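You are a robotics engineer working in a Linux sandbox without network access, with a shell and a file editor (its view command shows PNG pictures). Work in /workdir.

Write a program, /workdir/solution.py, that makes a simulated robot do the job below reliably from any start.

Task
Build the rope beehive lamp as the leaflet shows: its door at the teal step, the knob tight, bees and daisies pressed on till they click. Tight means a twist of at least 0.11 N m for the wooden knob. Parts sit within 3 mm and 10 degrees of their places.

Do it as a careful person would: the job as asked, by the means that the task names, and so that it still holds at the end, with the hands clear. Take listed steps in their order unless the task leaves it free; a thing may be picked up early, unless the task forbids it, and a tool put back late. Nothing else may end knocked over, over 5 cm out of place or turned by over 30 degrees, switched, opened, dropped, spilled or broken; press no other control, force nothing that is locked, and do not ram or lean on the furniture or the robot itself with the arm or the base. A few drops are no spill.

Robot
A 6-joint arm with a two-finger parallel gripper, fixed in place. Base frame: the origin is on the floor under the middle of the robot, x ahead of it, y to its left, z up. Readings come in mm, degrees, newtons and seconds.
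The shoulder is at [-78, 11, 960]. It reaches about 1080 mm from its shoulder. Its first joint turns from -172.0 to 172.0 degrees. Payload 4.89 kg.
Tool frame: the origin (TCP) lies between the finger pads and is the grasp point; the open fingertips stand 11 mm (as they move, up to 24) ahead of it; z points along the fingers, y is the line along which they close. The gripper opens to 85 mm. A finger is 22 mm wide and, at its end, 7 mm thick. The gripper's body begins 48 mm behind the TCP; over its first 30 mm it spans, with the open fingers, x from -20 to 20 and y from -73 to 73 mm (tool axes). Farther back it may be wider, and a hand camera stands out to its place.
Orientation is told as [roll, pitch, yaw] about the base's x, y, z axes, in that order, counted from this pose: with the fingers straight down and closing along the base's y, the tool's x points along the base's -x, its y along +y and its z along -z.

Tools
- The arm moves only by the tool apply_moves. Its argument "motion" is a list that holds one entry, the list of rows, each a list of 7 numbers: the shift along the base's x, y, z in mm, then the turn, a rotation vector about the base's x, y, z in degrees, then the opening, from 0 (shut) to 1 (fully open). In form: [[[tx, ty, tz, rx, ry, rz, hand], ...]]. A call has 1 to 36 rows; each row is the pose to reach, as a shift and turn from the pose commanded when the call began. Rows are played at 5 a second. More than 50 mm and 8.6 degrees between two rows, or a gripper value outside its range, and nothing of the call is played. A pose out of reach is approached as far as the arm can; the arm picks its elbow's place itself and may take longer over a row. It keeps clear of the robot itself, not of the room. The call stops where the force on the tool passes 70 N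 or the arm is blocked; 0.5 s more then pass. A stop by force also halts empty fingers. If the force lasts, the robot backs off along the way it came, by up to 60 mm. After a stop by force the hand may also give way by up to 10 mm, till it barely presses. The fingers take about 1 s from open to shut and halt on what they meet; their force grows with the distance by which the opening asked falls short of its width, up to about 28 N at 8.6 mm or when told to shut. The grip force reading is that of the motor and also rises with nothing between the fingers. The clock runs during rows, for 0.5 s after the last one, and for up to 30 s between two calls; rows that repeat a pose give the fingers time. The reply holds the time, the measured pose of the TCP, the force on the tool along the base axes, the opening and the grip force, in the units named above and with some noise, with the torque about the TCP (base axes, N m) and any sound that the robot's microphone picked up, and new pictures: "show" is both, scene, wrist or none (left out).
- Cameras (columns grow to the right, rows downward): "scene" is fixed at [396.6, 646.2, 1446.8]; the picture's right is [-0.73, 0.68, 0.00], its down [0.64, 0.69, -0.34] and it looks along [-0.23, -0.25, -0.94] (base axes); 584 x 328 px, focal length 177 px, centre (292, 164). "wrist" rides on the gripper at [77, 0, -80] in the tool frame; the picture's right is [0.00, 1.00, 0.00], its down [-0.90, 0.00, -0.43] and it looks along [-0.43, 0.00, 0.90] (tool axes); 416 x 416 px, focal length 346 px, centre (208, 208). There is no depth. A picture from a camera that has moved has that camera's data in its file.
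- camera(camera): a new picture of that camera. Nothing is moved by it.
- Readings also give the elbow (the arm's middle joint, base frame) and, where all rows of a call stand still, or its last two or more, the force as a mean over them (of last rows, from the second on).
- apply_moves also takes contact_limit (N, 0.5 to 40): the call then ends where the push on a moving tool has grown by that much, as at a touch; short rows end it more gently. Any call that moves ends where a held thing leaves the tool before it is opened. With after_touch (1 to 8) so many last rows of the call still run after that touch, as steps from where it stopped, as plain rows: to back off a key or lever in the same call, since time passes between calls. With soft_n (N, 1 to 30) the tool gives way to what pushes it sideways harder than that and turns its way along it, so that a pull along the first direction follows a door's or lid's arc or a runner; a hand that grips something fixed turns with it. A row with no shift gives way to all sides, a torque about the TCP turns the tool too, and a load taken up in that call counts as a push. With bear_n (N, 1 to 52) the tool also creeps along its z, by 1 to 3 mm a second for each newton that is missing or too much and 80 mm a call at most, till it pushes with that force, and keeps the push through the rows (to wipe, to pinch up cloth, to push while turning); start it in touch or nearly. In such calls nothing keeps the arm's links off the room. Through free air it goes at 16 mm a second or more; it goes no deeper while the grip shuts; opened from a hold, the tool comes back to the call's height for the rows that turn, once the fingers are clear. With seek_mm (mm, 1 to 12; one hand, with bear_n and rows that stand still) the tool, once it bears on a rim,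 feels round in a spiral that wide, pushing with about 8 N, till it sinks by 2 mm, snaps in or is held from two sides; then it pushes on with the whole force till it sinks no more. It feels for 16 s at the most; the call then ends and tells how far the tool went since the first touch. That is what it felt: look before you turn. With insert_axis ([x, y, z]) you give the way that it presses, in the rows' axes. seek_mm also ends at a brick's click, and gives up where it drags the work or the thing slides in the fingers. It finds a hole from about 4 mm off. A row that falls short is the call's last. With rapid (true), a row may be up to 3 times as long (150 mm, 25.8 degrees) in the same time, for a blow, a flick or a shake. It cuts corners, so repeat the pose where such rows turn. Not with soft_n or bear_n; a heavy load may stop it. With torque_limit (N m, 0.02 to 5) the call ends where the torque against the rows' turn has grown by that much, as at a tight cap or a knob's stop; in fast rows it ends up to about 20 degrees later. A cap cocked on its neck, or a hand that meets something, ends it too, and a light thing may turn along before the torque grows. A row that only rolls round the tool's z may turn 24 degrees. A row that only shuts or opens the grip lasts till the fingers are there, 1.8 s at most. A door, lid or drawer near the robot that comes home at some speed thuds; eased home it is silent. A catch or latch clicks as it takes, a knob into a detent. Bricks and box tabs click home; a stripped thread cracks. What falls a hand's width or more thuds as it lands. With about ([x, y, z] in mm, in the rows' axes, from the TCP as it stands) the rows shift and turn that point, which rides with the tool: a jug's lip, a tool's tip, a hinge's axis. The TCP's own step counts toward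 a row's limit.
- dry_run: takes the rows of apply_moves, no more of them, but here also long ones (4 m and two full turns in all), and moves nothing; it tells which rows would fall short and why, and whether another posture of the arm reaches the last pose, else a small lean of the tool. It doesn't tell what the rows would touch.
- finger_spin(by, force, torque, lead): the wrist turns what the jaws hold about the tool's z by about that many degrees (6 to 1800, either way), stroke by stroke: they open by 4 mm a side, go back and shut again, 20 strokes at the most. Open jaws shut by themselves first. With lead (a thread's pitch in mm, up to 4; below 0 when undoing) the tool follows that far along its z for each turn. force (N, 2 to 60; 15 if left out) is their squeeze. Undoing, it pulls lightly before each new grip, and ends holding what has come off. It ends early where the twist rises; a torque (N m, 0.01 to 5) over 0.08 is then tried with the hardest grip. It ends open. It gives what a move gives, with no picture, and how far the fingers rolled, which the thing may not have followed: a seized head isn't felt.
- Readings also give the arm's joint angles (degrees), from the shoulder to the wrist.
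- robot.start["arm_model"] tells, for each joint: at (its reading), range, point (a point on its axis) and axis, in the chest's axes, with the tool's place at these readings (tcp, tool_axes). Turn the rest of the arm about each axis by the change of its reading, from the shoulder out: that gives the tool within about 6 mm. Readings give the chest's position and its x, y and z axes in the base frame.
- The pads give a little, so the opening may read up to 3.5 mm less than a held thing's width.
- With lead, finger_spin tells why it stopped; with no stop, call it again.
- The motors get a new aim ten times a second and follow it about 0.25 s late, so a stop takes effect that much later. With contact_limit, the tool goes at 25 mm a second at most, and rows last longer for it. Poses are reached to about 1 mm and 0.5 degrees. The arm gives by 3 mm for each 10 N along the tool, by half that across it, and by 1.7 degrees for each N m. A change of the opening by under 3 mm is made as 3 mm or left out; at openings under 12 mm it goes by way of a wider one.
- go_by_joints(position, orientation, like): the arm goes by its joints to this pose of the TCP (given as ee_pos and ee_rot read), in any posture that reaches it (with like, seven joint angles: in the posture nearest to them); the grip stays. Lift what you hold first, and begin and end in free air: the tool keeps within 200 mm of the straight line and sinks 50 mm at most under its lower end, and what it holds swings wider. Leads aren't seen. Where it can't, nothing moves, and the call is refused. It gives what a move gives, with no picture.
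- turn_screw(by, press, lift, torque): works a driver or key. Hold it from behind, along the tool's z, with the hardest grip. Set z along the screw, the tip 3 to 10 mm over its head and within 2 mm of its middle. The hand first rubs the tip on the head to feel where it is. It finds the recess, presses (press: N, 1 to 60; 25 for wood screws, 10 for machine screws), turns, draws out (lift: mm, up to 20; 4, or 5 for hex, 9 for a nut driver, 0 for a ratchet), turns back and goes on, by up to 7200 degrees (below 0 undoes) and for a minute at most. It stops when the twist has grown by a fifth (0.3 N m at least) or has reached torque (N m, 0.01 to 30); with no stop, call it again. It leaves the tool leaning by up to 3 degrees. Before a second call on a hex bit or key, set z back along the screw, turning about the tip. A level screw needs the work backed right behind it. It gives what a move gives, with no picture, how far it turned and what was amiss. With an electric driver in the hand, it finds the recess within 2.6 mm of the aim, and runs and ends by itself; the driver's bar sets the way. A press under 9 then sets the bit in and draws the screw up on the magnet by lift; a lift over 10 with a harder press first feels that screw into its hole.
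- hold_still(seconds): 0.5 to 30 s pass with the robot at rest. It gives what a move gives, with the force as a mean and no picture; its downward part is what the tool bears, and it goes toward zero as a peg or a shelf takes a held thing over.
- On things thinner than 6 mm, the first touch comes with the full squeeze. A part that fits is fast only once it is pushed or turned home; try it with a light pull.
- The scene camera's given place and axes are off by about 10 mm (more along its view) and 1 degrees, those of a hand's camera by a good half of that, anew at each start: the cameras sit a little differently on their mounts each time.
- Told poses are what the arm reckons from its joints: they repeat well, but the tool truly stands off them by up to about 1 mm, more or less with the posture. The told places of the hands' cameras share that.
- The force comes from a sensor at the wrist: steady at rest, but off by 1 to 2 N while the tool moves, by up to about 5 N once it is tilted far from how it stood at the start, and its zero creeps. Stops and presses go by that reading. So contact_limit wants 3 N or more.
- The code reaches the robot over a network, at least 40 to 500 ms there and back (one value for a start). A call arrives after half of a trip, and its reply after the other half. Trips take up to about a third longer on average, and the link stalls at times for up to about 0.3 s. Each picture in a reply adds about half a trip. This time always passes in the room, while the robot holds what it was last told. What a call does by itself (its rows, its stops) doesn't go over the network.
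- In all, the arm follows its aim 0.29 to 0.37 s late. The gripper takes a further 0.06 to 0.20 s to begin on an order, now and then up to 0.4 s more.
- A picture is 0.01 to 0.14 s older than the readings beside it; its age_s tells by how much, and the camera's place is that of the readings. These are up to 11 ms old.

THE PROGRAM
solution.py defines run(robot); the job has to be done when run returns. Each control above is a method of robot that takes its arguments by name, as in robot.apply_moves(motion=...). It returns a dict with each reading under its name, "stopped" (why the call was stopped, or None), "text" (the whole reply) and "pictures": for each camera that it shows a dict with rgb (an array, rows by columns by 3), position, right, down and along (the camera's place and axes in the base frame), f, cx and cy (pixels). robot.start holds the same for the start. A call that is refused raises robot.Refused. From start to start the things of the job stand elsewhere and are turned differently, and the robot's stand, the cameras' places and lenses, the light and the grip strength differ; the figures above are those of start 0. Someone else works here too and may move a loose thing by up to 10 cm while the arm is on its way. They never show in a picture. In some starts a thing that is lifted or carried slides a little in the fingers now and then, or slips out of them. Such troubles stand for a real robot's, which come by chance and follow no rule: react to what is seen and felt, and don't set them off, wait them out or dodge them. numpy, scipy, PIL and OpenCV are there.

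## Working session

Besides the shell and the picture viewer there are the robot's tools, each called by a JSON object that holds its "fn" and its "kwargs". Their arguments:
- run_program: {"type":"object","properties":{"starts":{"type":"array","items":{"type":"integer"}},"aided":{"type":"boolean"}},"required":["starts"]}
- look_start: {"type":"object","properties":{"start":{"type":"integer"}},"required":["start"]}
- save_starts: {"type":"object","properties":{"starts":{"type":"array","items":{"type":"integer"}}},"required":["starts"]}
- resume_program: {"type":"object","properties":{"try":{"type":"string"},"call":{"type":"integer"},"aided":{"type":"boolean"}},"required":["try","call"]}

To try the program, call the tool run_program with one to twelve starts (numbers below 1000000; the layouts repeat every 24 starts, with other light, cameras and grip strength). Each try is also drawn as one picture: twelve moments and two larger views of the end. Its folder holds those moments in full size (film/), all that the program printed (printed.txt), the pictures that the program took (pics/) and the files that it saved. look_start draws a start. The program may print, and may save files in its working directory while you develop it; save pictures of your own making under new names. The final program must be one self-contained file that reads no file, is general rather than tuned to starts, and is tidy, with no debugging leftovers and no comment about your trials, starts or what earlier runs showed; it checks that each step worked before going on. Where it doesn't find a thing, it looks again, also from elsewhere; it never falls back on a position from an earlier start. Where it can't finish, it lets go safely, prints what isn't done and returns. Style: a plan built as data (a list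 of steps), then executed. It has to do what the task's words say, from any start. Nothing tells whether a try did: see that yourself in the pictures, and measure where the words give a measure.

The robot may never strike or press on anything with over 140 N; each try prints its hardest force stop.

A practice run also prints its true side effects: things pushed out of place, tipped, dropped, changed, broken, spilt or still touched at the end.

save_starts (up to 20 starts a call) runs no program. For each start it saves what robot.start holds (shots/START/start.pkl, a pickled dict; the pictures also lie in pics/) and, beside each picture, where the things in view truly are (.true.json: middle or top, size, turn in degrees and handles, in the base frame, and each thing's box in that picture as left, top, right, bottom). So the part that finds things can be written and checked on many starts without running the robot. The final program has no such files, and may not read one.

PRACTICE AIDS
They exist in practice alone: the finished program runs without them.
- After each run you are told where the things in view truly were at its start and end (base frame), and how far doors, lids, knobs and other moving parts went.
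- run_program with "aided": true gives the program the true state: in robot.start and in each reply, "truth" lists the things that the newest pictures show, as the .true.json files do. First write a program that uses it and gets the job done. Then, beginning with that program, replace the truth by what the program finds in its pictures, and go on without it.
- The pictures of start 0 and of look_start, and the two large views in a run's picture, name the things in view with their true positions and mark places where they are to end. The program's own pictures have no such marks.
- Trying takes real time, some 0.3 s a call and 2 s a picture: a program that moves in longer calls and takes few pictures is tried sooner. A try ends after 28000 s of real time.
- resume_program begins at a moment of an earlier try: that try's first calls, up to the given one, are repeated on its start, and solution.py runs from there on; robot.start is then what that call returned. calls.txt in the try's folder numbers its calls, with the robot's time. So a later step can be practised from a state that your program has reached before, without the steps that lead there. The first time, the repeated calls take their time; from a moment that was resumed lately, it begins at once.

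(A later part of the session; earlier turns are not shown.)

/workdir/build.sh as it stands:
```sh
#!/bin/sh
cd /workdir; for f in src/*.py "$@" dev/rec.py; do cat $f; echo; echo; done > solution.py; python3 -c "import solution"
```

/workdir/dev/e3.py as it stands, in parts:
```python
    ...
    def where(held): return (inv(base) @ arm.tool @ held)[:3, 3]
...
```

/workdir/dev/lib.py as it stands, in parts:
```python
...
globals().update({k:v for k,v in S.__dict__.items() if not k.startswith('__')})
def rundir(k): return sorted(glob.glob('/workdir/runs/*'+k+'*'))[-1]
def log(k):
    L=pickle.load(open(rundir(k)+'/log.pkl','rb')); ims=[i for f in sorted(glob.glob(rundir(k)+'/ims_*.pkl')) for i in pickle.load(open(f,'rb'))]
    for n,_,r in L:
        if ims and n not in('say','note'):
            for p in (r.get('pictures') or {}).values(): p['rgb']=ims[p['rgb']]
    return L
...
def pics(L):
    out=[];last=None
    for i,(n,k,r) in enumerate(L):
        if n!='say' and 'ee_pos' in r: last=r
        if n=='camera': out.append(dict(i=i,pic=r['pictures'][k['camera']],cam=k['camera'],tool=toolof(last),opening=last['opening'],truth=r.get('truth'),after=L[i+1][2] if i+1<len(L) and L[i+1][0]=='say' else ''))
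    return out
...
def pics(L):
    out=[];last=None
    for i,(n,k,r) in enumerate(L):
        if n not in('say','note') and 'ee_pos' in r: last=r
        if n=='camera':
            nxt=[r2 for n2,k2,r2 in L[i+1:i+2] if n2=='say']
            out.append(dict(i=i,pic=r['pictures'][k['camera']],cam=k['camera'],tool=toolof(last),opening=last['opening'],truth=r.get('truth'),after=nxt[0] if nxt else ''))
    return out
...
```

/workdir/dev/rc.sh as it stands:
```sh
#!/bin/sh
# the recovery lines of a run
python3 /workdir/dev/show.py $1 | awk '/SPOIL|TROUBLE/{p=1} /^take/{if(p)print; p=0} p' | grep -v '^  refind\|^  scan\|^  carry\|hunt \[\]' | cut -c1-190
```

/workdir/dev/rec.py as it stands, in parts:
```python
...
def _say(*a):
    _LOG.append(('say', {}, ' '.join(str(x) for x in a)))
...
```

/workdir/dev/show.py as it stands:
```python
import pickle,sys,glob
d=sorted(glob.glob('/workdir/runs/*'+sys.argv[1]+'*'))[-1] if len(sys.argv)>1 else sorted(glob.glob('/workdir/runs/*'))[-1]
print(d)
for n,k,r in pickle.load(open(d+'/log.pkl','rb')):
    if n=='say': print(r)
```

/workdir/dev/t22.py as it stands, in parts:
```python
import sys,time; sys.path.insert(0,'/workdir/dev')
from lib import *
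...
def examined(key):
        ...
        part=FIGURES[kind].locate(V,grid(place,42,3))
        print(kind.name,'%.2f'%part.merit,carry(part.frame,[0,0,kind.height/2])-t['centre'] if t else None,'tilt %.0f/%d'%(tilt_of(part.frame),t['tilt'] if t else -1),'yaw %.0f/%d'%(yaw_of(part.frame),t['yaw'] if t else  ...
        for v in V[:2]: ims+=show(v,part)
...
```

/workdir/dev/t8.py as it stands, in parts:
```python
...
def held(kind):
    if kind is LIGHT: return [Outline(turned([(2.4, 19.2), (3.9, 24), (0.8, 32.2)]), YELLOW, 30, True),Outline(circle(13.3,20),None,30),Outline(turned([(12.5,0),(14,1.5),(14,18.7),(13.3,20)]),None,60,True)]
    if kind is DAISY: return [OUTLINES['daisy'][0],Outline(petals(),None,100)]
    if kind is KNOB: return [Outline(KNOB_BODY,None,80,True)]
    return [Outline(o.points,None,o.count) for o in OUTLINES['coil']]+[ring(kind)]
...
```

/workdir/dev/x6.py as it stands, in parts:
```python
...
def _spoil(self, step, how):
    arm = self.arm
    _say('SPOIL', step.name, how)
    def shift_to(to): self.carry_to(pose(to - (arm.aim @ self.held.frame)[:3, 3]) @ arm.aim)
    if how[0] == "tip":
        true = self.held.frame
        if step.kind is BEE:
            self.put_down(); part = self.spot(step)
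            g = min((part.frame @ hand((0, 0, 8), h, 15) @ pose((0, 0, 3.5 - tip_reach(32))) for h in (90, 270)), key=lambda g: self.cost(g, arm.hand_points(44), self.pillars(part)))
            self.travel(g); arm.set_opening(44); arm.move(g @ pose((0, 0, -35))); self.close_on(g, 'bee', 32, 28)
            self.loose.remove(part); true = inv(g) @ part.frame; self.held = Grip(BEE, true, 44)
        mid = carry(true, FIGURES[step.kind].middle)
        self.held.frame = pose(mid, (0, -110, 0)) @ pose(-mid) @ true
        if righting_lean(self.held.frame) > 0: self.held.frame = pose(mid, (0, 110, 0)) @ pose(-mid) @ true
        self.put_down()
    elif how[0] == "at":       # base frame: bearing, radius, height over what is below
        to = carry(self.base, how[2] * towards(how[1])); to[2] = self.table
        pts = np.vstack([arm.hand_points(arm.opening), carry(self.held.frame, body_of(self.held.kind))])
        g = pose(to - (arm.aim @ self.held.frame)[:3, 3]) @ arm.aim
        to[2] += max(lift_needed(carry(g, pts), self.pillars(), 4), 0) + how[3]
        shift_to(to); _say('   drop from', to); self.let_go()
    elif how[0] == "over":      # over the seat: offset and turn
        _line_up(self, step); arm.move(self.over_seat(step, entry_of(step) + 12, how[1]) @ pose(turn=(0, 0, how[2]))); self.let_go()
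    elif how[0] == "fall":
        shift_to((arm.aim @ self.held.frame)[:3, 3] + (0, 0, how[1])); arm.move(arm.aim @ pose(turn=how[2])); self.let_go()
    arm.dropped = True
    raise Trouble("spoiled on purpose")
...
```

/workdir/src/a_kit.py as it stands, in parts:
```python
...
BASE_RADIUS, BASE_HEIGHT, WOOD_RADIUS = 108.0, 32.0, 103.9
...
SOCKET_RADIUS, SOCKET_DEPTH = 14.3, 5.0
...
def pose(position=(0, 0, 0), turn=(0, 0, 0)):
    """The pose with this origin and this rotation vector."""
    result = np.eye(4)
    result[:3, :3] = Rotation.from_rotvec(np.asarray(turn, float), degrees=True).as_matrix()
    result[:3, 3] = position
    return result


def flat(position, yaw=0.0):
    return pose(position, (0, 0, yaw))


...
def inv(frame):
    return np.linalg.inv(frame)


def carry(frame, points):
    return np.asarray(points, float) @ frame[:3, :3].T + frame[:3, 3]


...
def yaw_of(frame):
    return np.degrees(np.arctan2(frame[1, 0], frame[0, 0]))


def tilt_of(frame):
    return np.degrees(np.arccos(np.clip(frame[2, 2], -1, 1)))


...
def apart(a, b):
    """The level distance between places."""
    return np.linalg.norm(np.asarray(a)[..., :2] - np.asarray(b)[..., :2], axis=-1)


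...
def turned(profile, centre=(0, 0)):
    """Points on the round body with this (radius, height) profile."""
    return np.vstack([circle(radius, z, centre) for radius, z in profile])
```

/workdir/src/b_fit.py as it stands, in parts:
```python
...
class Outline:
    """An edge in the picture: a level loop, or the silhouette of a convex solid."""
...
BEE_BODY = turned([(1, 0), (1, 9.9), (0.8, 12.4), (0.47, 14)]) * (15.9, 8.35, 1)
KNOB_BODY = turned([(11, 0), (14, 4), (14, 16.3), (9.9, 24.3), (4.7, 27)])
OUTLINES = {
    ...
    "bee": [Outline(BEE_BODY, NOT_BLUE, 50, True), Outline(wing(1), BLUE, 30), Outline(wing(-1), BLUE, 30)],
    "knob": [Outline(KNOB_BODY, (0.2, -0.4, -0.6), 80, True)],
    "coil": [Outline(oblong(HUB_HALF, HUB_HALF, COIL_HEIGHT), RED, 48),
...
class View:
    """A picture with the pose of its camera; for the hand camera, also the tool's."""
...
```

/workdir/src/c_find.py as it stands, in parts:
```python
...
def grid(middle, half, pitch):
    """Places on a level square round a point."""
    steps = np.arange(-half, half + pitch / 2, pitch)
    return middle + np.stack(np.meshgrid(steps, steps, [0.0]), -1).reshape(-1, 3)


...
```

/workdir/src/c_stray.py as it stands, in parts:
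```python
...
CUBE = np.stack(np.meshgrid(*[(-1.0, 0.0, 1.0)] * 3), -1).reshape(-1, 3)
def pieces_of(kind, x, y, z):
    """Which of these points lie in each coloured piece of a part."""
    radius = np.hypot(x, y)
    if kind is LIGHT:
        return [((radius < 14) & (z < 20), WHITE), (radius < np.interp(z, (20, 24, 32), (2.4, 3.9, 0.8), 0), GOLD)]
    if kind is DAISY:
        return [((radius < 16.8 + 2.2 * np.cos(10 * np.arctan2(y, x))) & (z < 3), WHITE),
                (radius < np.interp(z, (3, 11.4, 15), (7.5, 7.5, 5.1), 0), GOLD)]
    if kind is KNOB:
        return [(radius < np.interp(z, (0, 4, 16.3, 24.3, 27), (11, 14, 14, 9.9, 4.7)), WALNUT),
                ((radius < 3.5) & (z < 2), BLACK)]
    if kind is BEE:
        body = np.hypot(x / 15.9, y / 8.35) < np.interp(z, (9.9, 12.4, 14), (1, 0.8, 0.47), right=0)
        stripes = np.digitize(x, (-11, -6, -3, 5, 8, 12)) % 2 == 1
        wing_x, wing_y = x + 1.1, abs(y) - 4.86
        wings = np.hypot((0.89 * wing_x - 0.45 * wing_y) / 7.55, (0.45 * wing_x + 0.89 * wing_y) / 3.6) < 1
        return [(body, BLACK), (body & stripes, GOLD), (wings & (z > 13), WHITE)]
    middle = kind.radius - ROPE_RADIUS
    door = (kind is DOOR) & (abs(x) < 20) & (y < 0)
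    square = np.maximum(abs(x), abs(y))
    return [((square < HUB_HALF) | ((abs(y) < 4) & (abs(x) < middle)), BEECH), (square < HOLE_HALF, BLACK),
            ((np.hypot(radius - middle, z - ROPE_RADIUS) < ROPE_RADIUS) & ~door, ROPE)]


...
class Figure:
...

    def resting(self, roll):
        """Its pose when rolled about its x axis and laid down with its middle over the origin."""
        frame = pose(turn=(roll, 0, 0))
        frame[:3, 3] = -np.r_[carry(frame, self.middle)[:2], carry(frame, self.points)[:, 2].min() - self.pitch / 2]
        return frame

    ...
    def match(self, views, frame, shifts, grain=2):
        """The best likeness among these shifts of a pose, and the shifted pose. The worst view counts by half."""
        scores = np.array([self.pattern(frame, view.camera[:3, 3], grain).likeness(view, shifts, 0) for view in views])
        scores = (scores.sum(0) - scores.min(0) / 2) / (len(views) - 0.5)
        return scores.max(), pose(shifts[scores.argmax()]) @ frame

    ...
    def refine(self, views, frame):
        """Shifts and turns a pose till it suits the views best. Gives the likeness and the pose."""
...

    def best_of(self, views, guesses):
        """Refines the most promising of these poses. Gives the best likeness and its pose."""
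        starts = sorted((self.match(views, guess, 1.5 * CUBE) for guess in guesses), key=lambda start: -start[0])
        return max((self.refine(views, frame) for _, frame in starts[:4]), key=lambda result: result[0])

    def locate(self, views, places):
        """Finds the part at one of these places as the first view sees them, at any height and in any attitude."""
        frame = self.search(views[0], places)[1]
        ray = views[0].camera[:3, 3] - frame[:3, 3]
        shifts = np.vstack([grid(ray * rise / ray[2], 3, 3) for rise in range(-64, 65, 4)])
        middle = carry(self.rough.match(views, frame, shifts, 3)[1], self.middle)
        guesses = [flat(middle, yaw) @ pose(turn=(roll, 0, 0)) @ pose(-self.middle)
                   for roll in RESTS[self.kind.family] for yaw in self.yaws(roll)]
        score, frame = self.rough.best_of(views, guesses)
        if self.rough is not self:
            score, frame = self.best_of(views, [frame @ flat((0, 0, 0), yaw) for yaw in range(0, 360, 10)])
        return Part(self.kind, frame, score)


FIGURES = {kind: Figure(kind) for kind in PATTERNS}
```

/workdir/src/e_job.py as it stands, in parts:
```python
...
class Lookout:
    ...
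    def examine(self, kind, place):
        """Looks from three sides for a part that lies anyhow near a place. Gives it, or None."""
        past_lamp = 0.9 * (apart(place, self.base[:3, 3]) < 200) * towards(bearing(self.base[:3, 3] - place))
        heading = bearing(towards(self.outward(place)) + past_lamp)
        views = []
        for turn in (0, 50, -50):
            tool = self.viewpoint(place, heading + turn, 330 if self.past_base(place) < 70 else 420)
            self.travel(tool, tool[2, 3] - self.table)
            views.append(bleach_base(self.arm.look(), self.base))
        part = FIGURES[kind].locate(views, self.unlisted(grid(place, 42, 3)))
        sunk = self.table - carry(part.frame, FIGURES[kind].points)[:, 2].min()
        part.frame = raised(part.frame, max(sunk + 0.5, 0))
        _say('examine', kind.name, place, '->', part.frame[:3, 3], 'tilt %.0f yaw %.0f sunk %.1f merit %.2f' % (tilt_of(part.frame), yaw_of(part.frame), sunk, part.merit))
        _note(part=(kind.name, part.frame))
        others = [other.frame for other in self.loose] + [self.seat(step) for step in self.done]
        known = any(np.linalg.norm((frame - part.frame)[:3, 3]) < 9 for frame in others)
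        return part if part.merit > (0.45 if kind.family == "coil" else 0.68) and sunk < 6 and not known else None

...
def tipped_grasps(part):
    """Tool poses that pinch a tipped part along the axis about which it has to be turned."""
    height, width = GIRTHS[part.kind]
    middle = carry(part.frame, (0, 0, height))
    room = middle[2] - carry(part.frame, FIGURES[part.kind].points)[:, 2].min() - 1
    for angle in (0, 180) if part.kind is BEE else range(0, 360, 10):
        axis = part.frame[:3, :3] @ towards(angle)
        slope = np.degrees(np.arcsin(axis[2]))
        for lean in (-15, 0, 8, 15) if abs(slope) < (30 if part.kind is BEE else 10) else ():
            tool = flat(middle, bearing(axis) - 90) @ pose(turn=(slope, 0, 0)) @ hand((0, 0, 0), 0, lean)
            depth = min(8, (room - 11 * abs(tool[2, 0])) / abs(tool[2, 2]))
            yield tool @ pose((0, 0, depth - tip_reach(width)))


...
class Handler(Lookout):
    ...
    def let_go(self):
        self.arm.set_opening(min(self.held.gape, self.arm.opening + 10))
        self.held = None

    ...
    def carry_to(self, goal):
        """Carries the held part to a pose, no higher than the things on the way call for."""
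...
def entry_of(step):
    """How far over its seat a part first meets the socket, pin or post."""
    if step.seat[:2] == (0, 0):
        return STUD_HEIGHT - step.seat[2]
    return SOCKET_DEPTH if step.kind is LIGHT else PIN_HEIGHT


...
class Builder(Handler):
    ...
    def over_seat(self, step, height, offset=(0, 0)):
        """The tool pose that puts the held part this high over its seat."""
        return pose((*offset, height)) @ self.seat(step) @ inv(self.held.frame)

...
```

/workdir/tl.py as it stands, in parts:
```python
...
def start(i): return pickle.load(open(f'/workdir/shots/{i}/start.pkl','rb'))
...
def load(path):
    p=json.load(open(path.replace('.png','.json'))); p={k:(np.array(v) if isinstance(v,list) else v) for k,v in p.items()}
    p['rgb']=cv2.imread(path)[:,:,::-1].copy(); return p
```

```bash
cd /workdir; python3 - <<'E'
import re
def sub(f,a,b):
    s=open(f).read(); assert s.count(a)==1,(f,a,s.count(a)); open(f,'w').write(s.replace(a,b))
sub('src/b_fit.py','KNOB_BODY = turned([(11, 0), (14, 4), (14, 16.3), (9.9, 24.3), (4.7, 27)])','KNOB_PROFILE = np.array([(12.3, 0), (14, 1.8), (14, 15.8), (10, 23.7), (3.6, 27)])')
sub('src/b_fit.py','Outline(KNOB_BODY, ','Outline(turned(KNOB_PROFILE), ')
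sub('src/c_stray.py','np.interp(z, (0, 4, 16.3, 24.3, 27), (11, 14, 14, 9.9, 4.7))','np.interp(z, *KNOB_PROFILE.T[::-1])')
E
cat > dev/t25.py <<'E'
# regression of locate() over all recorded examine views
import sys,os; sys.path.insert(0,'/workdir/dev')
from t22 import *
if not os.path.exists('/workdir/dev/exam.pkl') or 'fresh' in sys.argv:
    out=[]
    for d in sorted(glob.glob('/workdir/runs/*')):
        k=os.path.basename(d)
        if int(k[:3])<17: continue
        try: E=examined(k+'' if not glob.glob(d+'?') else k[:-1]+'['+k[-1]+']')
        except Exception as e: print(k,'skip',repr(e)[:60]); continue
        for kind,place,V,t,w in E:
            if t and apart(t['centre'],place)<50:
                for v in V: v.rgb=v.rgb.clip(0,255).astype(np.uint8)
                out.append((k,kind.name,place,[v.__dict__ for v in V],t))
    pickle.dump(out,open('/workdir/dev/exam.pkl','wb'))
for k,name,place,V,t in pickle.load(open('/workdir/dev/exam.pkl','rb')):
    kind=[q for q in FIGURES if q.name==name][0]
    if len(sys.argv)>1 and sys.argv[1]!='fresh' and (kind.family=='coil')!=(sys.argv[1]=='coil'): continue
    W=[]
    for d in V:
        v=View.__new__(View); v.__dict__.update(d); v.rgb=v.rgb.astype(np.float32); W.append(v)
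    t0=time.time(); part=FIGURES[kind].locate(W,grid(np.r_[place[:2],place[2]],42,3))
    print(k,name,'%.2f'%part.merit,(carry(part.frame,[0,0,kind.height/2])-t['centre']).round(1),'tilt %.0f/%d'%(tilt_of(part.frame),t['tilt']),'yaw %.0f/%d'%(yaw_of(part.frame),t['yaw']),'z %.0f'%t['centre'][2],'%.1fs'%(time.time()-t0))
E
sed -i "s|def rundir(k): return sorted(glob.glob('/workdir/runs/\*'+k+'\*'))\[-1\]|def rundir(k): return (glob.glob('/workdir/runs/'+k) or sorted(glob.glob('/workdir/runs/*'+k+'*')))[-1]|" dev/lib.py; python3 dev/t25.py fresh
```

```text
017_start0 skip FileNotFoundError(2, 'No such file or directory')
017_start3 skip FileNotFoundError(2, 'No such file or directory')
018_start10 skip FileNotFoundError(2, 'No such file or directory')
018_start11 skip IndexError('list index out of range')
018_start12 skip FileNotFoundError(2, 'No such file or directory')
018_start7 skip FileNotFoundError(2, 'No such file or directory')
018_start8 skip FileNotFoundError(2, 'No such file or directory')
018_start9 skip FileNotFoundError(2, 'No such file or directory')
019_start11 skip IndexError('list index out of range')
019_start7 skip IndexError('list index out of range')
020_start11 skip FileNotFoundError(2, 'No such file or directory')
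020_start7 skip FileNotFoundError(2, 'No such file or directory')
021_start7 skip IndexError('list index out of range')
022_start16 skip IndexError('list index out of range')
023_start11 door coil 0.66 [-1.5 -0.1 -0.3] tilt 22/22 yaw -139/-140 z 770 9.3s
023_start11 door coil 0.81 [-2.2  0.4 -1. ] tilt 2/0 yaw -134/-135 z 748 9.4s
023_start11 door coil 0.57 [-4.4 -5.  11.3] tilt 4/0 yaw -42/-45 z 780 9.9s
023_start11 door coil 0.80 [ 0.2 -0.8  0. ] tilt 2/0 yaw 129/130 z 748 10.0s
023_start11 top coil 0.78 [-1.2 -0.7 -0.1] tilt 56/57 yaw 13/-58 z 765 3.6s
023_start11 top coil 0.78 [-0.5 -0.4 -1. ] tilt 56/57 yaw -164/-58 z 765 3.5s
023_start11 top coil 0.78 [-0.6 -0.1 -1.4] tilt 56/57 yaw -151/-58 z 765 3.4s
023_start11 top coil 0.78 [-0.4  0.  -1.7] tilt 59/57 yaw 22/-58 z 765 3.4s
023_start11 top coil 0.78 [-0.2 -0.2 -1.8] tilt 55/57 yaw -138/-58 z 765 3.5s
023_start11 top coil 0.78 [-0.7 -0.3 -0.6] tilt 55/57 yaw 42/-58 z 765 3.7s
023_start7 door coil 0.66 [-0.9 -0.8 -0.5] tilt 22/21 yaw 49/49 z 768 10.8s
023_start7 door coil 0.81 [ 0.  -1.5 -1.9] tilt 3/0 yaw 30/30 z 748 10.6s
023_start7 door coil 0.56 [-0.2 -0.  -0.4] tilt 38/41 yaw 108/106 z 783 10.7s
023_start7 door coil 0.82 [ 0.1  0.5 -0.7] tilt 2/0 yaw 134/133 z 748 10.8s
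023_start7 wide coil 0.83 [-1.2 -0.8 -1.7] tilt 1/0 yaw 120/-60 z 748 10.0s
023_start7 wide coil 0.50 [-1.3  0.7 -4.4] tilt 33/34 yaw -60/-58 z 785 10.3s
023_start7 wide coil 0.51 [-1.5  0.2 -3.2] tilt 35/34 yaw -59/-58 z 785 9.8s
023_start7 wide coil 0.51 [-0.5  0.9 -4.1] tilt 32/34 yaw -58/-58 z 785 9.5s
023_start7 wide coil 0.51 [-1.1  0.1 -3.9] tilt 34/34 yaw 120/-58 z 785 9.3s
023_start7 wide coil 0.51 [-1.2  0.3 -3.6] tilt 32/34 yaw 121/-58 z 785 10.1s
023_start7 wide coil 0.51 [-1.2  0.5 -4.2] tilt 34/34 yaw 121/-58 z 785 9.9s
023_start7 wide coil 0.52 [-1.2  0.4 -1.9] tilt 34/34 yaw 123/-58 z 785 10.4s
023_start7 wide coil 0.51 [-1.4  0.  -3.7] tilt 34/34 yaw -59/-58 z 785 10.6s
023_start7 wide coil 0.49 [-1.2 -0.  -4.4] tilt 33/34 yaw 124/-58 z 785 11.1s
023_start7 wide coil 0.51 [-1.9 -0.2 -2.4] tilt 36/34 yaw 122/-58 z 785 11.5s
024_start31 wide coil 0.83 [-1.   0.3 -2.1] tilt 1/0 yaw -60/-60 z 748 15.5s
024_start31 wide coil 0.49 [-1.5 -0.2 -2.8] tilt 33/32 yaw -58/-57 z 784 15.6s
024_start31 wide coil 0.84 [ 0.1 -0.6 -3. ] tilt 1/0 yaw 150/-30 z 748 17.0s
024_start31 middle coil 0.64 [ 0.1  0.2 -2.8] tilt 23/26 yaw -38/-40 z 766 11.4s
024_start31 middle coil 0.79 [ 0.1 -0.4 -2.5] tilt 1/0 yaw -13/-15 z 748 12.6s
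024_start9 narrow coil 0.65 [-0.6 -0.4 -0.7] tilt 38/38 yaw -97/-108 z 767 9.3s
024_start9 narrow coil 0.65 [-0.8 -1.3  1.3] tilt 35/36 yaw 74/-109 z 766 10.1s
024_start9 narrow coil 0.81 [-0.6  0.  -0.8] tilt 3/0 yaw 56/-124 z 748 11.2s
024_start9 top coil 0.76 [-0.3  0.3 -2.1] tilt 60/62 yaw 37/2 z 766 6.9s
024_start9 top coil 0.85 [-0.5 -0.1 -0. ] tilt 2/0 yaw -120/-120 z 748 4.3s
024_start9 knob 0.87 [ 0.8 -0.9 -0.9] tilt 92/90 yaw 30/32 z 754 2.8s
024_start9 knob 0.91 [ 0.1 -0.1 -0.5] tilt 4/0 yaw 25/136 z 753 3.9s
```

```bash
cd /workdir; cat dev/sub.py; python3 - <<'E'
def sub(f,a,b):
    s=open(f).read(); assert s.count(a)==1,(f,a,s.count(a)); open(f,'w').write(s.replace(a,b))
sub('src/c_stray.py','''    def best_of(self, views, guesses):
        """Refines the most promising of these poses. Gives the best likeness and its pose."""
        starts = sorted((self.match(views, guess, 1.5 * CUBE) for guess in guesses), key=lambda start: -start[0])
        return max((self.refine(views, frame) for _, frame in starts[:4]), key=lambda result: result[0])
''','''    def best_of(self, views, guesses, floor):
        """Refines the most promising of these poses. Gives the likeness and the pose of the best over the floor."""
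        starts = sorted((self.match(views, guess, 1.5 * CUBE) for guess in guesses), key=lambda start: -start[0])
        return max((self.refine(views, frame) for _, frame in starts[:4]),
                   key=lambda result: result[0] + 0.02 * min(0, self.lowest(result[1]) + 3 - floor))
''')
sub('src/c_stray.py','self.rough.best_of(views, guesses)','self.rough.best_of(views, guesses, places[0, 2])')
sub('src/c_stray.py','''            score, frame = self.best_of(views, [frame @ flat((0, 0, 0), yaw) for yaw in range(0, 360, 10)])
''','''            guesses = [frame @ flat((0, 0, 0), yaw) for yaw in range(0, 360, 10)]
            score, frame = self.best_of(views, guesses, places[0, 2])
''')
sub('src/c_stray.py','''    def resting(self, roll):''','''    def lowest(self, frame):
        return carry(frame, self.points)[:, 2].min()

    def resting(self, roll):''')
sub('src/c_stray.py','carry(frame, self.points)[:, 2].min() - self.pitch / 2]','self.lowest(frame) - self.pitch / 2]')
sub('src/e_job.py','''        sunk = self.table - carry(part.frame, FIGURES[kind].points)[:, 2].min()
''','''        points = carry(part.frame, FIGURES[kind].points)
        on_base = apart(points, self.base[:3, 3]) < BASE_RADIUS - 12
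        sunk = (np.where(on_base, self.base[2, 3] - SOCKET_DEPTH, self.table) - points[:, 2]).max()
''')
sub('src/e_job.py','middle[2] - carry(part.frame, FIGURES[part.kind].points)[:, 2].min() - 1','middle[2] - FIGURES[part.kind].lowest(part.frame) - 1')
sub('dev/x6.py','''    elif how[0] == "fall":''','''    elif how[0] == "path":     # somewhere on the normal way to the seat
        move = arm.move
        def part_way(*goals, **k):
            arm.move = move; move(*goals[:max(1, int(round(how[1] * len(goals))))])
        arm.move = part_way
        self.carry_to(self.over_seat(step, entry_of(step) + 12)); arm.move(arm.aim @ pose(turn=how[2]))
        _say('   drop from', (inv(self.base) @ arm.aim @ self.held.frame)[:3, 3]); self.let_go()
    elif how[0] == "fall":''')
E
cat > dev/d1.py <<'E'
_DRILLS = {0: (set(), {11: [("path", 0.8, (0, 8, 0))], 12: [("tip",)], 13: [("over", (3, 2), 0)], 14: [("path", 0.85, (10, 0, 0))]}),
           1: (set(), {2: [("path", 0.9, (0, 10, 0))], 12: [("over", (2, 3), 0)], 13: [("path", 0.9, (10, 0, 0))], 14: [("over", (3, -2), 0)]})}
E
./build.sh dev/x6.py dev/d1.py
```

```text
def sub(path, *pairs):
    s=open('/workdir/'+path).read()
    for a,b in pairs:
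        assert s.count(a)==1,(path,a,s.count(a))
        s=s.replace(a,b)
    open('/workdir/'+path,'w').write(s)
```

{"fn": "run_program", "kwargs": {"starts": [7,9], "aided": true}}

```text
start 7: the program ran to its end; ended at 2466 s after 1020 calls; force stops 1, the hardest at 86 N; side effects: none; picture: runs/025_start7/film.png
truly, at the start (base frame, mm): wood slice base middle [713.0, 250.0, 815.0], turned -90.0 degrees; battery tea light middle [479.0, 389.0, 756.0], turned -9.0 degrees; battery tea light middle [495.0, 111.0, 756.0], turned -127.0 degrees; door rope coil middle [510.0, 559.0, 748.0], turned 46.0 degrees; door rope coil middle [518.0, -121.0, 748.0], turned 133.0 degrees; wide rope coil middle [805.0, 619.0, 748.0], turned -70.0 degrees; broad rope coil middle [834.0, -56.0, 748.0], turned 96.0 degrees; middle rope coil middle [732.0, 449.0, 748.0], turned -66.0 degrees; narrow rope coil middle [698.0, 47.0, 748.0], turned 84.0 degrees; top rope coil middle [546.0, 406.0, 748.0], turned -97.0 degrees; wooden knob middle [554.0, 91.0, 753.0], turned -137.0 degrees; resin bee middle [566.0, 212.0, 747.0], turned -79.0 degrees; resin bee middle [507.0, 182.0, 747.0], turned 0.0 degrees; resin bee middle [547.0, 41.0, 747.0], turned 180.0 degrees; wooden daisy middle [547.0, 283.0, 747.0], turned -64.0 degrees; wooden daisy middle [733.0, -67.0, 747.0], turned -160.0 degrees
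truly, at the end (base frame, mm): wood slice base middle [695.0, 212.0, 815.0], turned -109.0 degrees; battery tea light middle [667.0, 222.0, 783.0], turned -59.0 degrees; door rope coil middle [697.0, 211.0, 795.0], turned -108.0 degrees; door rope coil middle [697.0, 211.0, 780.0], turned -112.0 degrees; wide rope coil middle [695.0, 212.0, 811.0], turned 71.0 degrees; broad rope coil middle [695.0, 212.0, 826.0], turned -110.0 degrees; middle rope coil middle [695.0, 212.0, 842.0], turned 71.0 degrees; narrow rope coil middle [695.0, 212.0, 857.0], turned 70.0 degrees; top rope coil middle [695.0, 212.0, 873.0], turned -110.0 degrees; wooden knob middle [695.0, 212.0, 895.0], turned 110.0 degrees; resin bee middle [655.0, 134.0, 824.0], turned -109.0 degrees; resin bee middle [712.0, 297.0, 809.0], turned -109.0 degrees; resin bee middle [701.0, 140.0, 779.0], turned 27.0 degrees; wooden daisy middle [648.0, 285.0, 780.0], turned -146.0 degrees; wooden daisy middle [613.0, 184.0, 780.0], turned 179.0 degrees; leaflet middle [937.0, 250.0, 873.0], turned -90.0 degrees
door coil (layer 2): the door coil is not where it was
broad coil (layer 4): the part slipped out of the fingers
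knob: spoiled on purpose
bee on the short stem: spoiled on purpose
bee on the middle stem: spoiled on purpose
bee on the middle stem: a move was stopped: stopped in row 4: the force on the tool passed its limit at 86 N (the readings are from after the stop); the commanded pose is now the measured one
bee on the middle stem: the fingers met something beside the bee
bee on the middle stem: the fingers met something beside the bee
bee on the tall stem: no bee is to be seen
bee on the tall stem: no bee is to be seen
bee on the tall stem: no bee is to be seen
bee on the tall stem: no bee is to be seen
bee on the tall stem: no bee is to be seen
bee on the tall stem: no bee is to be seen
bee on the tall stem: no bee is to be seen
GAVE UP the bee on the tall stem could not be fitted

start 9: the program ran to its end; ended at 1408 s after 676 calls; force stops 2, the hardest at 108 N; side effects: none; picture: runs/025_start9/film.png
truly, at the start (base frame, mm): wood slice base middle [398.0, 610.0, 815.0], turned -45.0 degrees; battery tea light middle [449.0, 357.0, 756.0], turned -150.0 degrees; battery tea light middle [178.0, 492.0, 756.0], turned 75.0 degrees; door rope coil middle [104.0, 751.0, 748.0], turned -51.0 degrees; door rope coil middle [570.0, 209.0, 748.0], turned 69.0 degrees; wide rope coil middle [221.0, 900.0, 748.0], turned -138.0 degrees; broad rope coil middle [690.0, 445.0, 748.0], turned -129.0 degrees; middle rope coil middle [303.0, 776.0, 748.0], turned -15.0 degrees; narrow rope coil middle [568.0, 515.0, 748.0], turned -127.0 degrees; top rope coil middle [156.0, 593.0, 748.0], turned 19.0 degrees; wooden knob middle [485.0, 455.0, 753.0], turned 86.0 degrees; resin bee middle [280.0, 489.0, 747.0], turned 21.0 degrees; resin bee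 middle [398.0, 375.0, 747.0], turned 45.0 degrees; resin bee middle [318.0, 411.0, 747.0], turned -48.0 degrees; wooden daisy middle [231.0, 553.0, 747.0], turned 33.0 degrees; wooden daisy middle [555.0, 405.0, 747.0], turned 95.0 degrees
truly, at the end (base frame, mm): wood slice base middle [398.0, 610.0, 815.0], turned -45.0 degrees; door rope coil middle [399.0, 611.0, 780.0], turned -45.0 degrees; door rope coil middle [399.0, 611.0, 795.0], turned -45.0 degrees; wide rope coil middle [398.0, 609.0, 811.0], turned -45.0 degrees; broad rope coil middle [399.0, 610.0, 826.0], turned -45.0 degrees; middle rope coil middle [398.0, 610.0, 842.0], turned 135.0 degrees; narrow rope coil middle [398.0, 609.0, 857.0], turned -46.0 degrees; top rope coil middle [398.0, 610.0, 873.0], turned -45.0 degrees; resin bee middle [280.0, 489.0, 747.0], turned 21.0 degrees; resin bee middle [398.0, 375.0, 747.0], turned 45.0 degrees; resin bee middle [318.0, 411.0, 747.0], turned -48.0 degrees; wooden daisy middle [312.0, 599.0, 780.0], turned -45.0 degrees; wooden daisy middle [388.0, 523.0, 780.0], turned 99.0 degrees; leaflet middle [559.0, 789.0, 873.0], turned -45.0 degrees
left daisy: spoiled on purpose
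left daisy: the daisy is not where it was
wide coil (layer 3): the wide coil does not go onto its seat
wide coil (layer 3): the part slipped out of the fingers
wide coil (layer 3): the fingers met something beside the wide coil
knob: no knob is to be seen
knob: a move was stopped: stopped in row 3: the force on the tool passed its limit at 70 N (the readings are from after the stop); the commanded pose is now the measured one
knob: no knob is to be seen
knob: the knob is out of reach
knob: the knob is out of reach
knob: a move was stopped: stopped in row 3: the force on the tool passed its limit at 108 N (the readings are from after the stop); the commanded pose is now the measured one
knob: the knob is out of reach
GAVE UP the knob could not be fitted
```

```bash
cd /workdir; sh dev/rc.sh 025_start9 | grep -v '^  base' | cut -c1-170 | head -70
```

```text
SPOIL left daisy ('path', 0.9, (0, 10, 0))
   drop from [-56.08 -73.13  19.05]
TROUBLE left daisy spoiled on purpose
  inspect [-0.38 -0.21 -2.37] [ 0.13 -0.03  0.3 ] 0.14
examine daisy [312.24 599.85 772.27] -> [302.53 596.67 775.23] tilt 20 yaw 34 sunk -8.0 merit 0.92
relocate daisy cost 20 15 8 [295.23 597.24 803.33] [ 0.21 -0.01 -0.98]
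  grip 14.7 18.0
put [233.63 625.09 740.27] cost -95 lean 0 room 36
  down [-0.1  -0.08 -0.39] [ 0.5 -0.3  1.2] [60.2, 39.5, 0.0, 93.9, 127.7, 84.2, 45.2]
  hunt [([233.0, 625.0, 740.0], 0.97), ([413.0, 766.0, 740.0], 0.59), ([317.0, 571.0, 740.0], 0.58), ([122.0, 763.0, 740.0], 0.52)]
examine daisy [233.22 625.27 740.27] -> [234.08 625.27 740.95] tilt 2 yaw 27 sunk 0.4 merit 0.91
take left daisy [233.81 625.34 740.27] 28 cost 2.2 lean 0 51.0
TROUBLE left daisy the daisy is not where it was
  hunt [([248.0, 680.0, 740.0], 0.92), ([314.0, 578.0, 740.0], 0.58), ([434.0, 758.0, 740.0], 0.57), ([407.0, 773.0, 740.0], 0.56)]
examine daisy [248.49 680.01 740.27] -> [247.47 680.99 741.05] tilt 2 yaw 93 sunk 0.1 merit 0.92
take left daisy [247.35 680.86 740.27] -16 cost 3.3 lean 0 414.0
TROUBLE wide coil (layer 3) the wide coil does not go onto its seat
put [533.46 354.99 740.27] cost -78 lean 0 room 37
  down [0.33 0.5  4.2 ] [-0.7 -0.1  1.3] [20.5, 32.6, 0.0, 106.7, 135.9, 82.8, -115.5]
  hunt [([534.0, 356.0, 740.0], 0.85), ([510.0, 338.0, 740.0], 0.44), ([672.0, 434.0, 740.0], 0.38), ([582.0, 422.0, 740.0], 0.31)]
examine wide coil [534.2  355.53 740.27] -> [533.39 354.51 739.87] tilt 0 yaw -44 sunk 0.5 merit 0.85
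take wide coil (layer 3) [533.98 355.22 740.27] 135 cost 1.1 lean 0 180.0
TROUBLE wide coil (layer 3) the part slipped out of the fingers
  hunt [([483.0, 428.0, 740.0], 0.73), ([465.0, 404.0, 740.0], 0.36), ([423.0, 494.0, 740.0], 0.31), ([537.0, 464.0, 740.0], 0.31)]
examine wide coil [482.55 427.77 740.27] -> [487.01 426.62 740.89] tilt 1 yaw -43 sunk 0.8 merit 0.77
take wide coil (layer 3) [487.26 427.39 740.27] -44 cost 2.5 lean 0 180.0
TROUBLE wide coil (layer 3) the fingers met something beside the wide coil
  hunt [([488.0, 428.0, 740.0], 0.81), ([464.0, 410.0, 740.0], 0.41), ([632.0, 410.0, 740.0], 0.33), ([668.0, 434.0, 740.0], 0.33)]
examine wide coil [487.64 427.79 740.27] -> [486.84 427.79 739.77] tilt 0 yaw 136 sunk 0.2 merit 0.77
take wide coil (layer 3) [487.35 428.48 740.27] 136 cost 2.5 lean 0 180.0
TROUBLE knob no knob is to be seen
  hunt [([492.0, 679.0, 740.0], 0.35), ([477.0, 607.0, 740.0], 0.33)]
  hunt [([561.0, 634.0, 740.0], 0.67), ([375.0, 235.0, 740.0], 0.51), ([354.0, 259.0, 740.0], 0.47), ([381.0, 361.0, 740.0], 0.44)]
examine knob [561.25 633.83 740.27] -> [591.13 632.75 793.44] tilt 137 yaw -29 sunk -29.3 merit 0.44
  hunt [([274.0, 332.0, 740.0], 0.48), ([262.0, 479.0, 740.0], 0.46), ([67.0, 542.0, 740.0], 0.39), ([16.0, 794.0, 740.0], 0.38)]
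  hunt [([-17.0, 783.0, 740.0], 0.49), ([91.0, 537.0, 740.0], 0.41), ([340.0, 669.0, 740.0], 0.33)]
  hunt [([447.0, 545.0, 740.0], 0.4), ([513.0, 647.0, 740.0], 0.37), ([489.0, 692.0, 740.0], 0.35), ([537.0, 620.0, 740.0], 0.35)]
  hunt [([408.0, 206.0, 740.0], 0.47), ([489.0, 128.0, 740.0], 0.46), ([324.0, 392.0, 740.0], 0.44), ([384.0, 359.0, 740.0], 0.43)]
  hunt [([767.0, 363.0, 740.0], 0.35), ([572.0, 174.0, 740.0], 0.31), ([734.0, 330.0, 740.0], 0.3), ([608.0, 210.0, 740.0], 0.3)]
  hunt [([491.0, 123.0, 740.0], 0.51), ([464.0, 147.0, 740.0], 0.43), ([434.0, 177.0, 740.0], 0.42), ([323.0, 291.0, 740.0], 0.4)]
  hunt [([-44.0, 765.0, 740.0], 0.55), ([-8.0, 792.0, 740.0], 0.42), ([4.0, 600.0, 740.0], 0.38), ([88.0, 516.0, 740.0], 0.32)]
  hunt [([76.0, 535.0, 740.0], 0.46), ([-23.0, 787.0, 740.0], 0.42), ([-47.0, 766.0, 740.0], 0.36), ([4.0, 607.0, 740.0], 0.33)]
  hunt [([298.0, 310.0, 740.0], 0.46), ([262.0, 478.0, 740.0], 0.46), ([430.0, 763.0, 740.0], 0.44), ([73.0, 535.0, 740.0], 0.4)]
  hunt [([474.0, 137.0, 740.0], 0.49), ([405.0, 200.0, 740.0], 0.44), ([384.0, 359.0, 740.0], 0.44), ([315.0, 392.0, 740.0], 0.43)]
  hunt [([521.0, 635.0, 740.0], 0.51), ([344.0, 509.0, 740.0], 0.37), ([506.0, 662.0, 740.0], 0.36), ([305.0, 539.0, 740.0], 0.34)]
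relocate knob cost 19 28 8 [605.23 744.46 768.57] [-0.07  0.12 -0.99]
TROUBLE knob a move was stopped: stopped in row 3: the force on the tool passed its limit at 70 N (the readings are from after the stop); the commanded pose is now the me
  hunt [([373.0, 238.0, 740.0], 0.5), ([352.0, 262.0, 740.0], 0.47), ([160.0, 454.0, 740.0], 0.42), ([316.0, 298.0, 740.0], 0.4)]
  hunt [([276.0, 332.0, 740.0], 0.47), ([261.0, 479.0, 740.0], 0.47), ([66.0, 542.0, 740.0], 0.39), ([246.0, 362.0, 740.0], 0.37)]
  hunt [([-16.0, 783.0, 740.0], 0.48), ([89.0, 534.0, 740.0], 0.41), ([341.0, 669.0, 740.0], 0.36), ([320.0, 528.0, 740.0], 0.3)]
  hunt [([444.0, 544.0, 740.0], 0.36), ([762.0, 376.0, 740.0], 0.34), ([732.0, 346.0, 740.0], 0.33), ([660.0, 298.0, 740.0], 0.33)]
  hunt [([489.0, 127.0, 740.0], 0.47), ([405.0, 208.0, 740.0], 0.47), ([441.0, 175.0, 740.0], 0.44), ([288.0, 466.0, 740.0], 0.43)]
  hunt [([767.0, 363.0, 740.0], 0.36), ([572.0, 174.0, 740.0], 0.33), ([737.0, 333.0, 740.0], 0.32), ([605.0, 207.0, 740.0], 0.3)]
  hunt [([491.0, 123.0, 740.0], 0.48), ([464.0, 147.0, 740.0], 0.42), ([326.0, 288.0, 740.0], 0.42), ([386.0, 357.0, 740.0], 0.41)]
  hunt [([-41.0, 767.0, 740.0], 0.55), ([-8.0, 794.0, 740.0], 0.42), ([4.0, 599.0, 740.0], 0.37), ([166.0, 437.0, 740.0], 0.32)]
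  hunt [([77.0, 535.0, 740.0], 0.46), ([-22.0, 787.0, 740.0], 0.44), ([-46.0, 766.0, 740.0], 0.36), ([2.0, 610.0, 740.0], 0.35)]
  hunt [([296.0, 311.0, 740.0], 0.45), ([263.0, 479.0, 740.0], 0.42), ([71.0, 539.0, 740.0], 0.4), ([272.0, 335.0, 740.0], 0.4)]
  hunt [([474.0, 137.0, 740.0], 0.46), ([384.0, 359.0, 740.0], 0.43), ([405.0, 200.0, 740.0], 0.43), ([318.0, 392.0, 740.0], 0.43)]
  hunt [([347.0, 506.0, 740.0], 0.36), ([323.0, 674.0, 740.0], 0.35), ([461.0, 551.0, 740.0], 0.33), ([323.0, 524.0, 740.0], 0.33)]
TROUBLE knob no knob is to be seen
  hunt [([477.0, 606.0, 740.0], 0.34)]
  hunt [([350.0, 260.0, 740.0], 0.51), ([374.0, 239.0, 740.0], 0.5), ([521.0, 650.0, 740.0], 0.48), ([272.0, 341.0, 740.0], 0.41)]
  hunt [([261.0, 480.0, 740.0], 0.48), ([279.0, 330.0, 740.0], 0.47), ([66.0, 543.0, 740.0], 0.39), ([246.0, 363.0, 740.0], 0.36)]
  hunt [([-17.0, 781.0, 740.0], 0.48), ([88.0, 538.0, 740.0], 0.42), ([340.0, 670.0, 740.0], 0.35), ([307.0, 538.0, 740.0], 0.31)]
  hunt [([448.0, 546.0, 740.0], 0.39), ([535.0, 648.0, 740.0], 0.37), ([562.0, 621.0, 740.0], 0.36), ([493.0, 690.0, 740.0], 0.35)]
  hunt [([408.0, 205.0, 740.0], 0.48), ([486.0, 127.0, 740.0], 0.45), ([384.0, 361.0, 740.0], 0.43), ([321.0, 391.0, 740.0], 0.43)]
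  hunt [([767.0, 363.0, 740.0], 0.34), ([575.0, 171.0, 740.0], 0.31), ([608.0, 204.0, 740.0], 0.31)]
  hunt [([492.0, 123.0, 740.0], 0.49), ([387.0, 357.0, 740.0], 0.43), ([465.0, 147.0, 740.0], 0.42), ([432.0, 180.0, 740.0], 0.41)]
  hunt [([-42.0, 767.0, 740.0], 0.55), ([-6.0, 794.0, 740.0], 0.42), ([3.0, 602.0, 740.0], 0.37), ([156.0, 446.0, 740.0], 0.31)]
  hunt [([-22.0, 787.0, 740.0], 0.44), ([77.0, 535.0, 740.0], 0.43), ([-46.0, 769.0, 740.0], 0.37), ([5.0, 607.0, 740.0], 0.33)]
```

View /workdir/runs/025_start9/film.png

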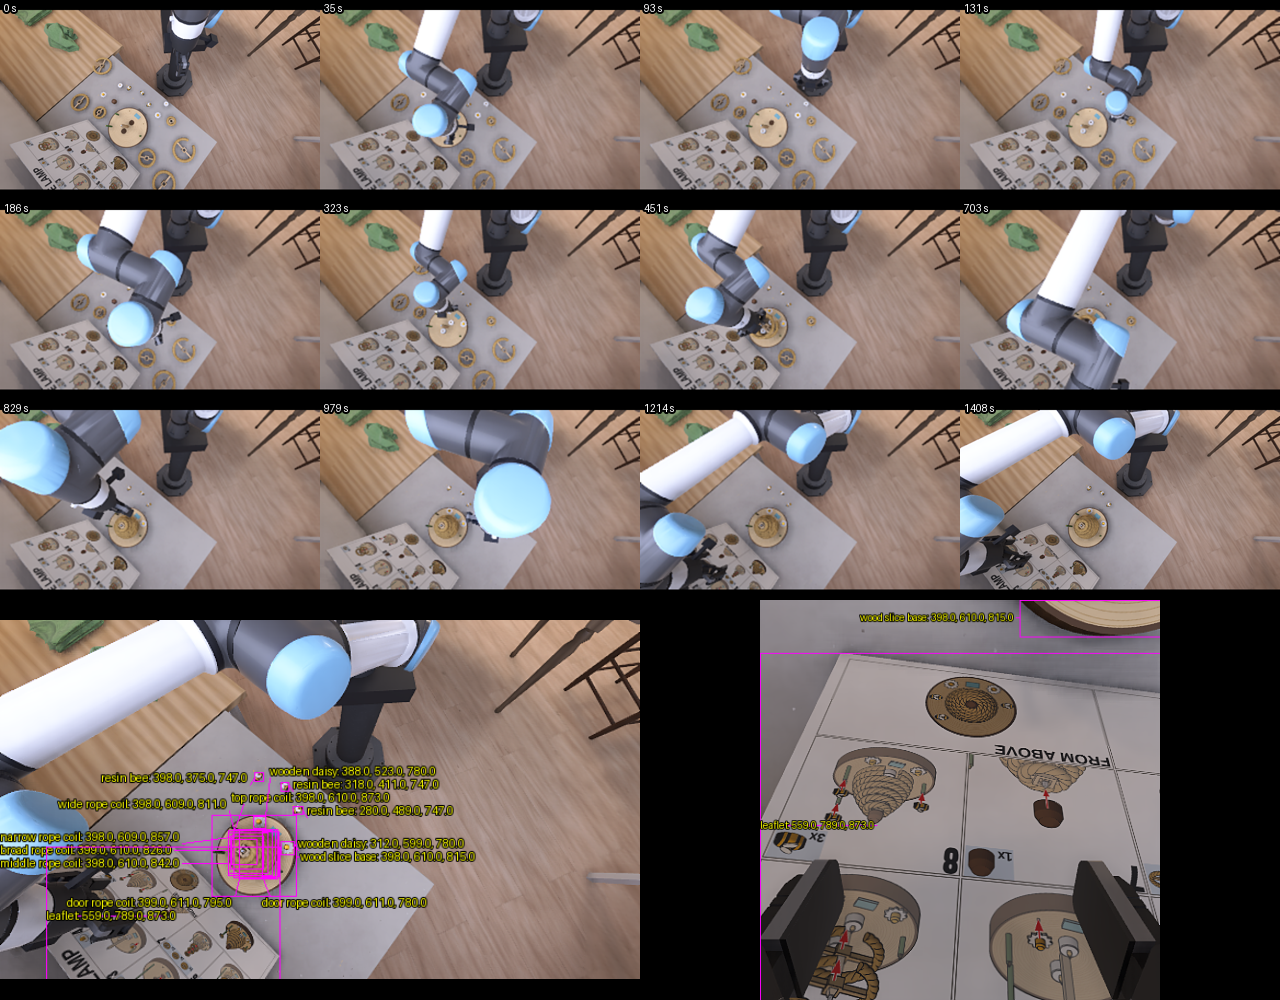

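```bash
cd /workdir; python3 dev/show.py 025_start9 | awk '/^take wide/{p=1} /^take broad/{exit} p' | cut -c1-200; python3 - <<'E'
import sys; sys.path.insert(0,'/workdir/dev')
from lib import *
L=log('025_start9'); P=pics(L); last=None
for p in P:
    k=[t for t in p['truth'] or [] if 'knob' in t['name']]
    if k and (last is None or np.linalg.norm(np.array(k[0]['centre'])-last)>2): last=np.array(k[0]['centre']); print(p['i'],k[0],p['after'][:50])
for i,(n,k,r) in enumerate(L):
    if n not in('say','note') and 'heard' in r.get('text',''): print(i,[l for l in r['text'].splitlines() if l.startswith('heard')])
    if n=='say' and r.startswith(('take wide','take broad','TROUBLE wide')): print(i,r[:60])
E
```

```text
take wide coil (layer 3) [221.56 899.65 740.27] 42 cost 11.2 lean 8 180.0
  refit [-0.04  0.14  0.  ] -0.30 0.93
  grip 22.0 29.8
  gripped [ 1.3  -0.17 30.35] [ 1.44  0.11 30.33] -0.64 0.76
  carry [219.47 898.   769.94] [400.42 608.18 931.5 ] 12 [50, 58, 58, 58, 58, 58, 58, 58, 58, 74, 91, 111, 111, 131, 151, 171, 191, 191, 191, 191, 191, 191]
  held [ 0.36 -0.26  0.96] [1.56 2.93 0.82] 0.73 22.0
    shift 1.5 px
  base [ 0.24 -0.04 -0.  ] 0.23 0.92
  lower [0. 0.] [-0.41 -0.24 55.9 ] [ 0.1  0.2 -3. ]
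  lower [ 0.91 -0.91] [ 0.64  0.37 75.42] [-2.2  1.8  1.1]
  lower [-0.92  0.9 ] [-0.35  0.35 57.4 ] [ 0.9  0.3 -0.9]
  lower [-0.92 -0.92] [-0.33 -0.75 63.5 ] [0.  0.1 0.7]
  lower [0.91 0.93] [ 0.09 -0.04 73.6 ] [-0.7 -0.5  0.3]
  lower [ 1.83 -1.81] [ 1.26  0.52 75.81] [-2.3  1.4  1.1]
  lower [-1.83  1.81] [-1.11  0.02 73.8 ] [ 0.  -0.4  0.9]
  lower [ 2.82 -2.78] [ 3.27  0.32 79.3 ] [0.  0.2 0.6]
  lower [-2.82  2.78] [-3.46 -0.1  78.5 ] [ 0.3 -0.5  1.6]
TROUBLE wide coil (layer 3) the wide coil does not go onto its seat
put [533.46 354.99 740.27] cost -78 lean 0 room 37
  carry [398.  610.4 912. ] [535.57 353.   795.5 ] 12 [186, 186, 191, 191, 191, 191, 171, 151, 131, 126, 106, 86, 69, 69, 69, 69, 55]
  down [0.33 0.5  4.2 ] [-0.7 -0.1  1.3] [20.5, 32.6, 0.0, 106.7, 135.9, 82.8, -115.5]
  refind
  base [ 0.46 -0.74 -0.  ] 0.03 0.98
  hunt [([534.0, 356.0, 740.0], 0.85), ([510.0, 338.0, 740.0], 0.44), ([672.0, 434.0, 740.0], 0.38), ([582.0, 422.0, 740.0], 0.31)]
examine wide coil [534.2  355.53 740.27] -> [533.39 354.51 739.87] tilt 0 yaw -44 sunk 0.5 merit 0.85
  scan knob 1.94 bee 1.88 wide 1.76 broad 1.66 | lost []
take wide coil (layer 3) [533.98 355.22 740.27] 135 cost 1.1 lean 0 180.0
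  refit [-0.08 -0.08  0.  ] -0.00 0.86
  grip 22.0 29.9
  gripped [ 0.03  0.32 30.13] [ 0.18  0.2  30.13] -0.05 0.75
  carry [534.09 355.22 770.13] [398.27 609.33 931.4 ] 12 [50, 69, 69, 69, 69, 86, 106, 126, 131, 151, 171, 191, 191, 191, 191, 191, 191]
TROUBLE wide coil (layer 3) the part slipped out of the fingers
  refind
  base [ 0.45  0.07 -0.  ] -0.05 0.98
  hunt [([483.0, 428.0, 740.0], 0.73), ([465.0, 404.0, 740.0], 0.36), ([423.0, 494.0, 740.0], 0.31), ([537.0, 464.0, 740.0], 0.31)]
examine wide coil [482.55 427.77 740.27] -> [487.01 426.62 740.89] tilt 1 yaw -43 sunk 0.8 merit 0.77
  scan bee 1.82 bee 1.78 wide 1.69 narrow 1.61 | lost ['knob']
take wide coil (layer 3) [487.26 427.39 740.27] -44 cost 2.5 lean 0 180.0
  refit [-0.03  0.3   0.  ] -0.20 0.95
  touch [ -0.09  -0.15 -11.17] [ 0.3 -0.6 -0.2]
TROUBLE wide coil (layer 3) the fingers met something beside the wide coil
  refind
  base [-0.72  0.33 -0.  ] 0.01 0.98
  hunt [([488.0, 428.0, 740.0], 0.81), ([464.0, 410.0, 740.0], 0.41), ([632.0, 410.0, 740.0], 0.33), ([668.0, 434.0, 740.0], 0.33)]
examine wide coil [487.64 427.79 740.27] -> [486.84 427.79 739.77] tilt 0 yaw 136 sunk 0.2 merit 0.77
  scan bee 1.79 bee 1.77 wide 1.71 narrow 1.64 | lost []
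take wide coil (layer 3) [487.35 428.48 740.27] 136 cost 2.5 lean 0 180.0
  refit [-0.05  0.17  0.  ] -0.12 0.98
  grip 22.0 30.1
  gripped [-0.33  0.02 30.03] [-1.06  0.24 30.03] -0.05 0.78
  carry [487.27 428.32 770.13] [399.35 609.03 931.3 ] 12 [50, 50, 66, 86, 106, 126, 131, 151, 171, 191, 191, 191, 191, 191, 191]
  held [-0.03 -0.02  0.03] [ 0.15  0.14 -0.57] 0.81 22.0
    shift 0.1 px
  base [ 0.08 -0.41 -0.  ] -0.06 0.96
  lower [0. 0.] [ 0.11  0.14 11.5 ] [-0.12 -0.42  0.16]
  inspect [0.2  0.27 0.53] [-0.29  0.39  0.15] 0.84
  scan broad 1.82 narrow 1.71 | lost []
3 {'name': 'wooden knob', 'centre': [485.0, 455.0, 753.0], 'size': [28.0, 28.0, 27.0], 'yaw': 86.0, 'tilt': 0, 'foot_top_z': [740.0, 767.0]} 
439 {'name': 'wooden knob', 'centre': [484.0, 457.0, 753.0], 'size': [28.0, 28.0, 27.0], 'yaw': 86.0, 'tilt': 0, 'foot_top_z': [740.0, 767.0]}   refind
471 {'name': 'wooden knob', 'centre': [482.0, 458.0, 753.0], 'size': [28.0, 28.0, 27.0], 'yaw': 85.0, 'tilt': 0, 'foot_top_z': [740.0, 767.0]}   refind
504 {'name': 'wooden knob', 'centre': [395.0, 640.0, 910.0], 'size': [28.0, 28.0, 27.0], 'yaw': 75.0, 'tilt': 8, 'foot_top_z': [894.0, 925.0]}   held [-0.03 -0.02  0.03] [ 0.15  0.14 -0.57] 0.8
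516 {'name': 'wooden knob', 'centre': [390.0, 641.0, 789.0], 'size': [28.0, 28.0, 27.0], 'yaw': 75.0, 'tilt': 67, 'foot_top_z': [769.0, 809.0]}   inspect [0.2  0.27 0.53] [-0.29  0.39  0.15] 0.8
231 ['heard: snap']
265 ['heard: snap']
335 take wide coil (layer 3) [221.56 899.65 740.27] 42 cost 11.2
389 TROUBLE wide coil (layer 3) the wide coil does not go onto i
422 take wide coil (layer 3) [533.98 355.22 740.27] 135 cost 1.1
435 TROUBLE wide coil (layer 3) the part slipped out of the fing
459 take wide coil (layer 3) [487.26 427.39 740.27] -44 cost 2.5
467 TROUBLE wide coil (layer 3) the fingers met something beside
491 take wide coil (layer 3) [487.35 428.48 740.27] 136 cost 2.5
521 take broad coil (layer 4) [690.17 445.13 740.27] 51 cost 1.5
```

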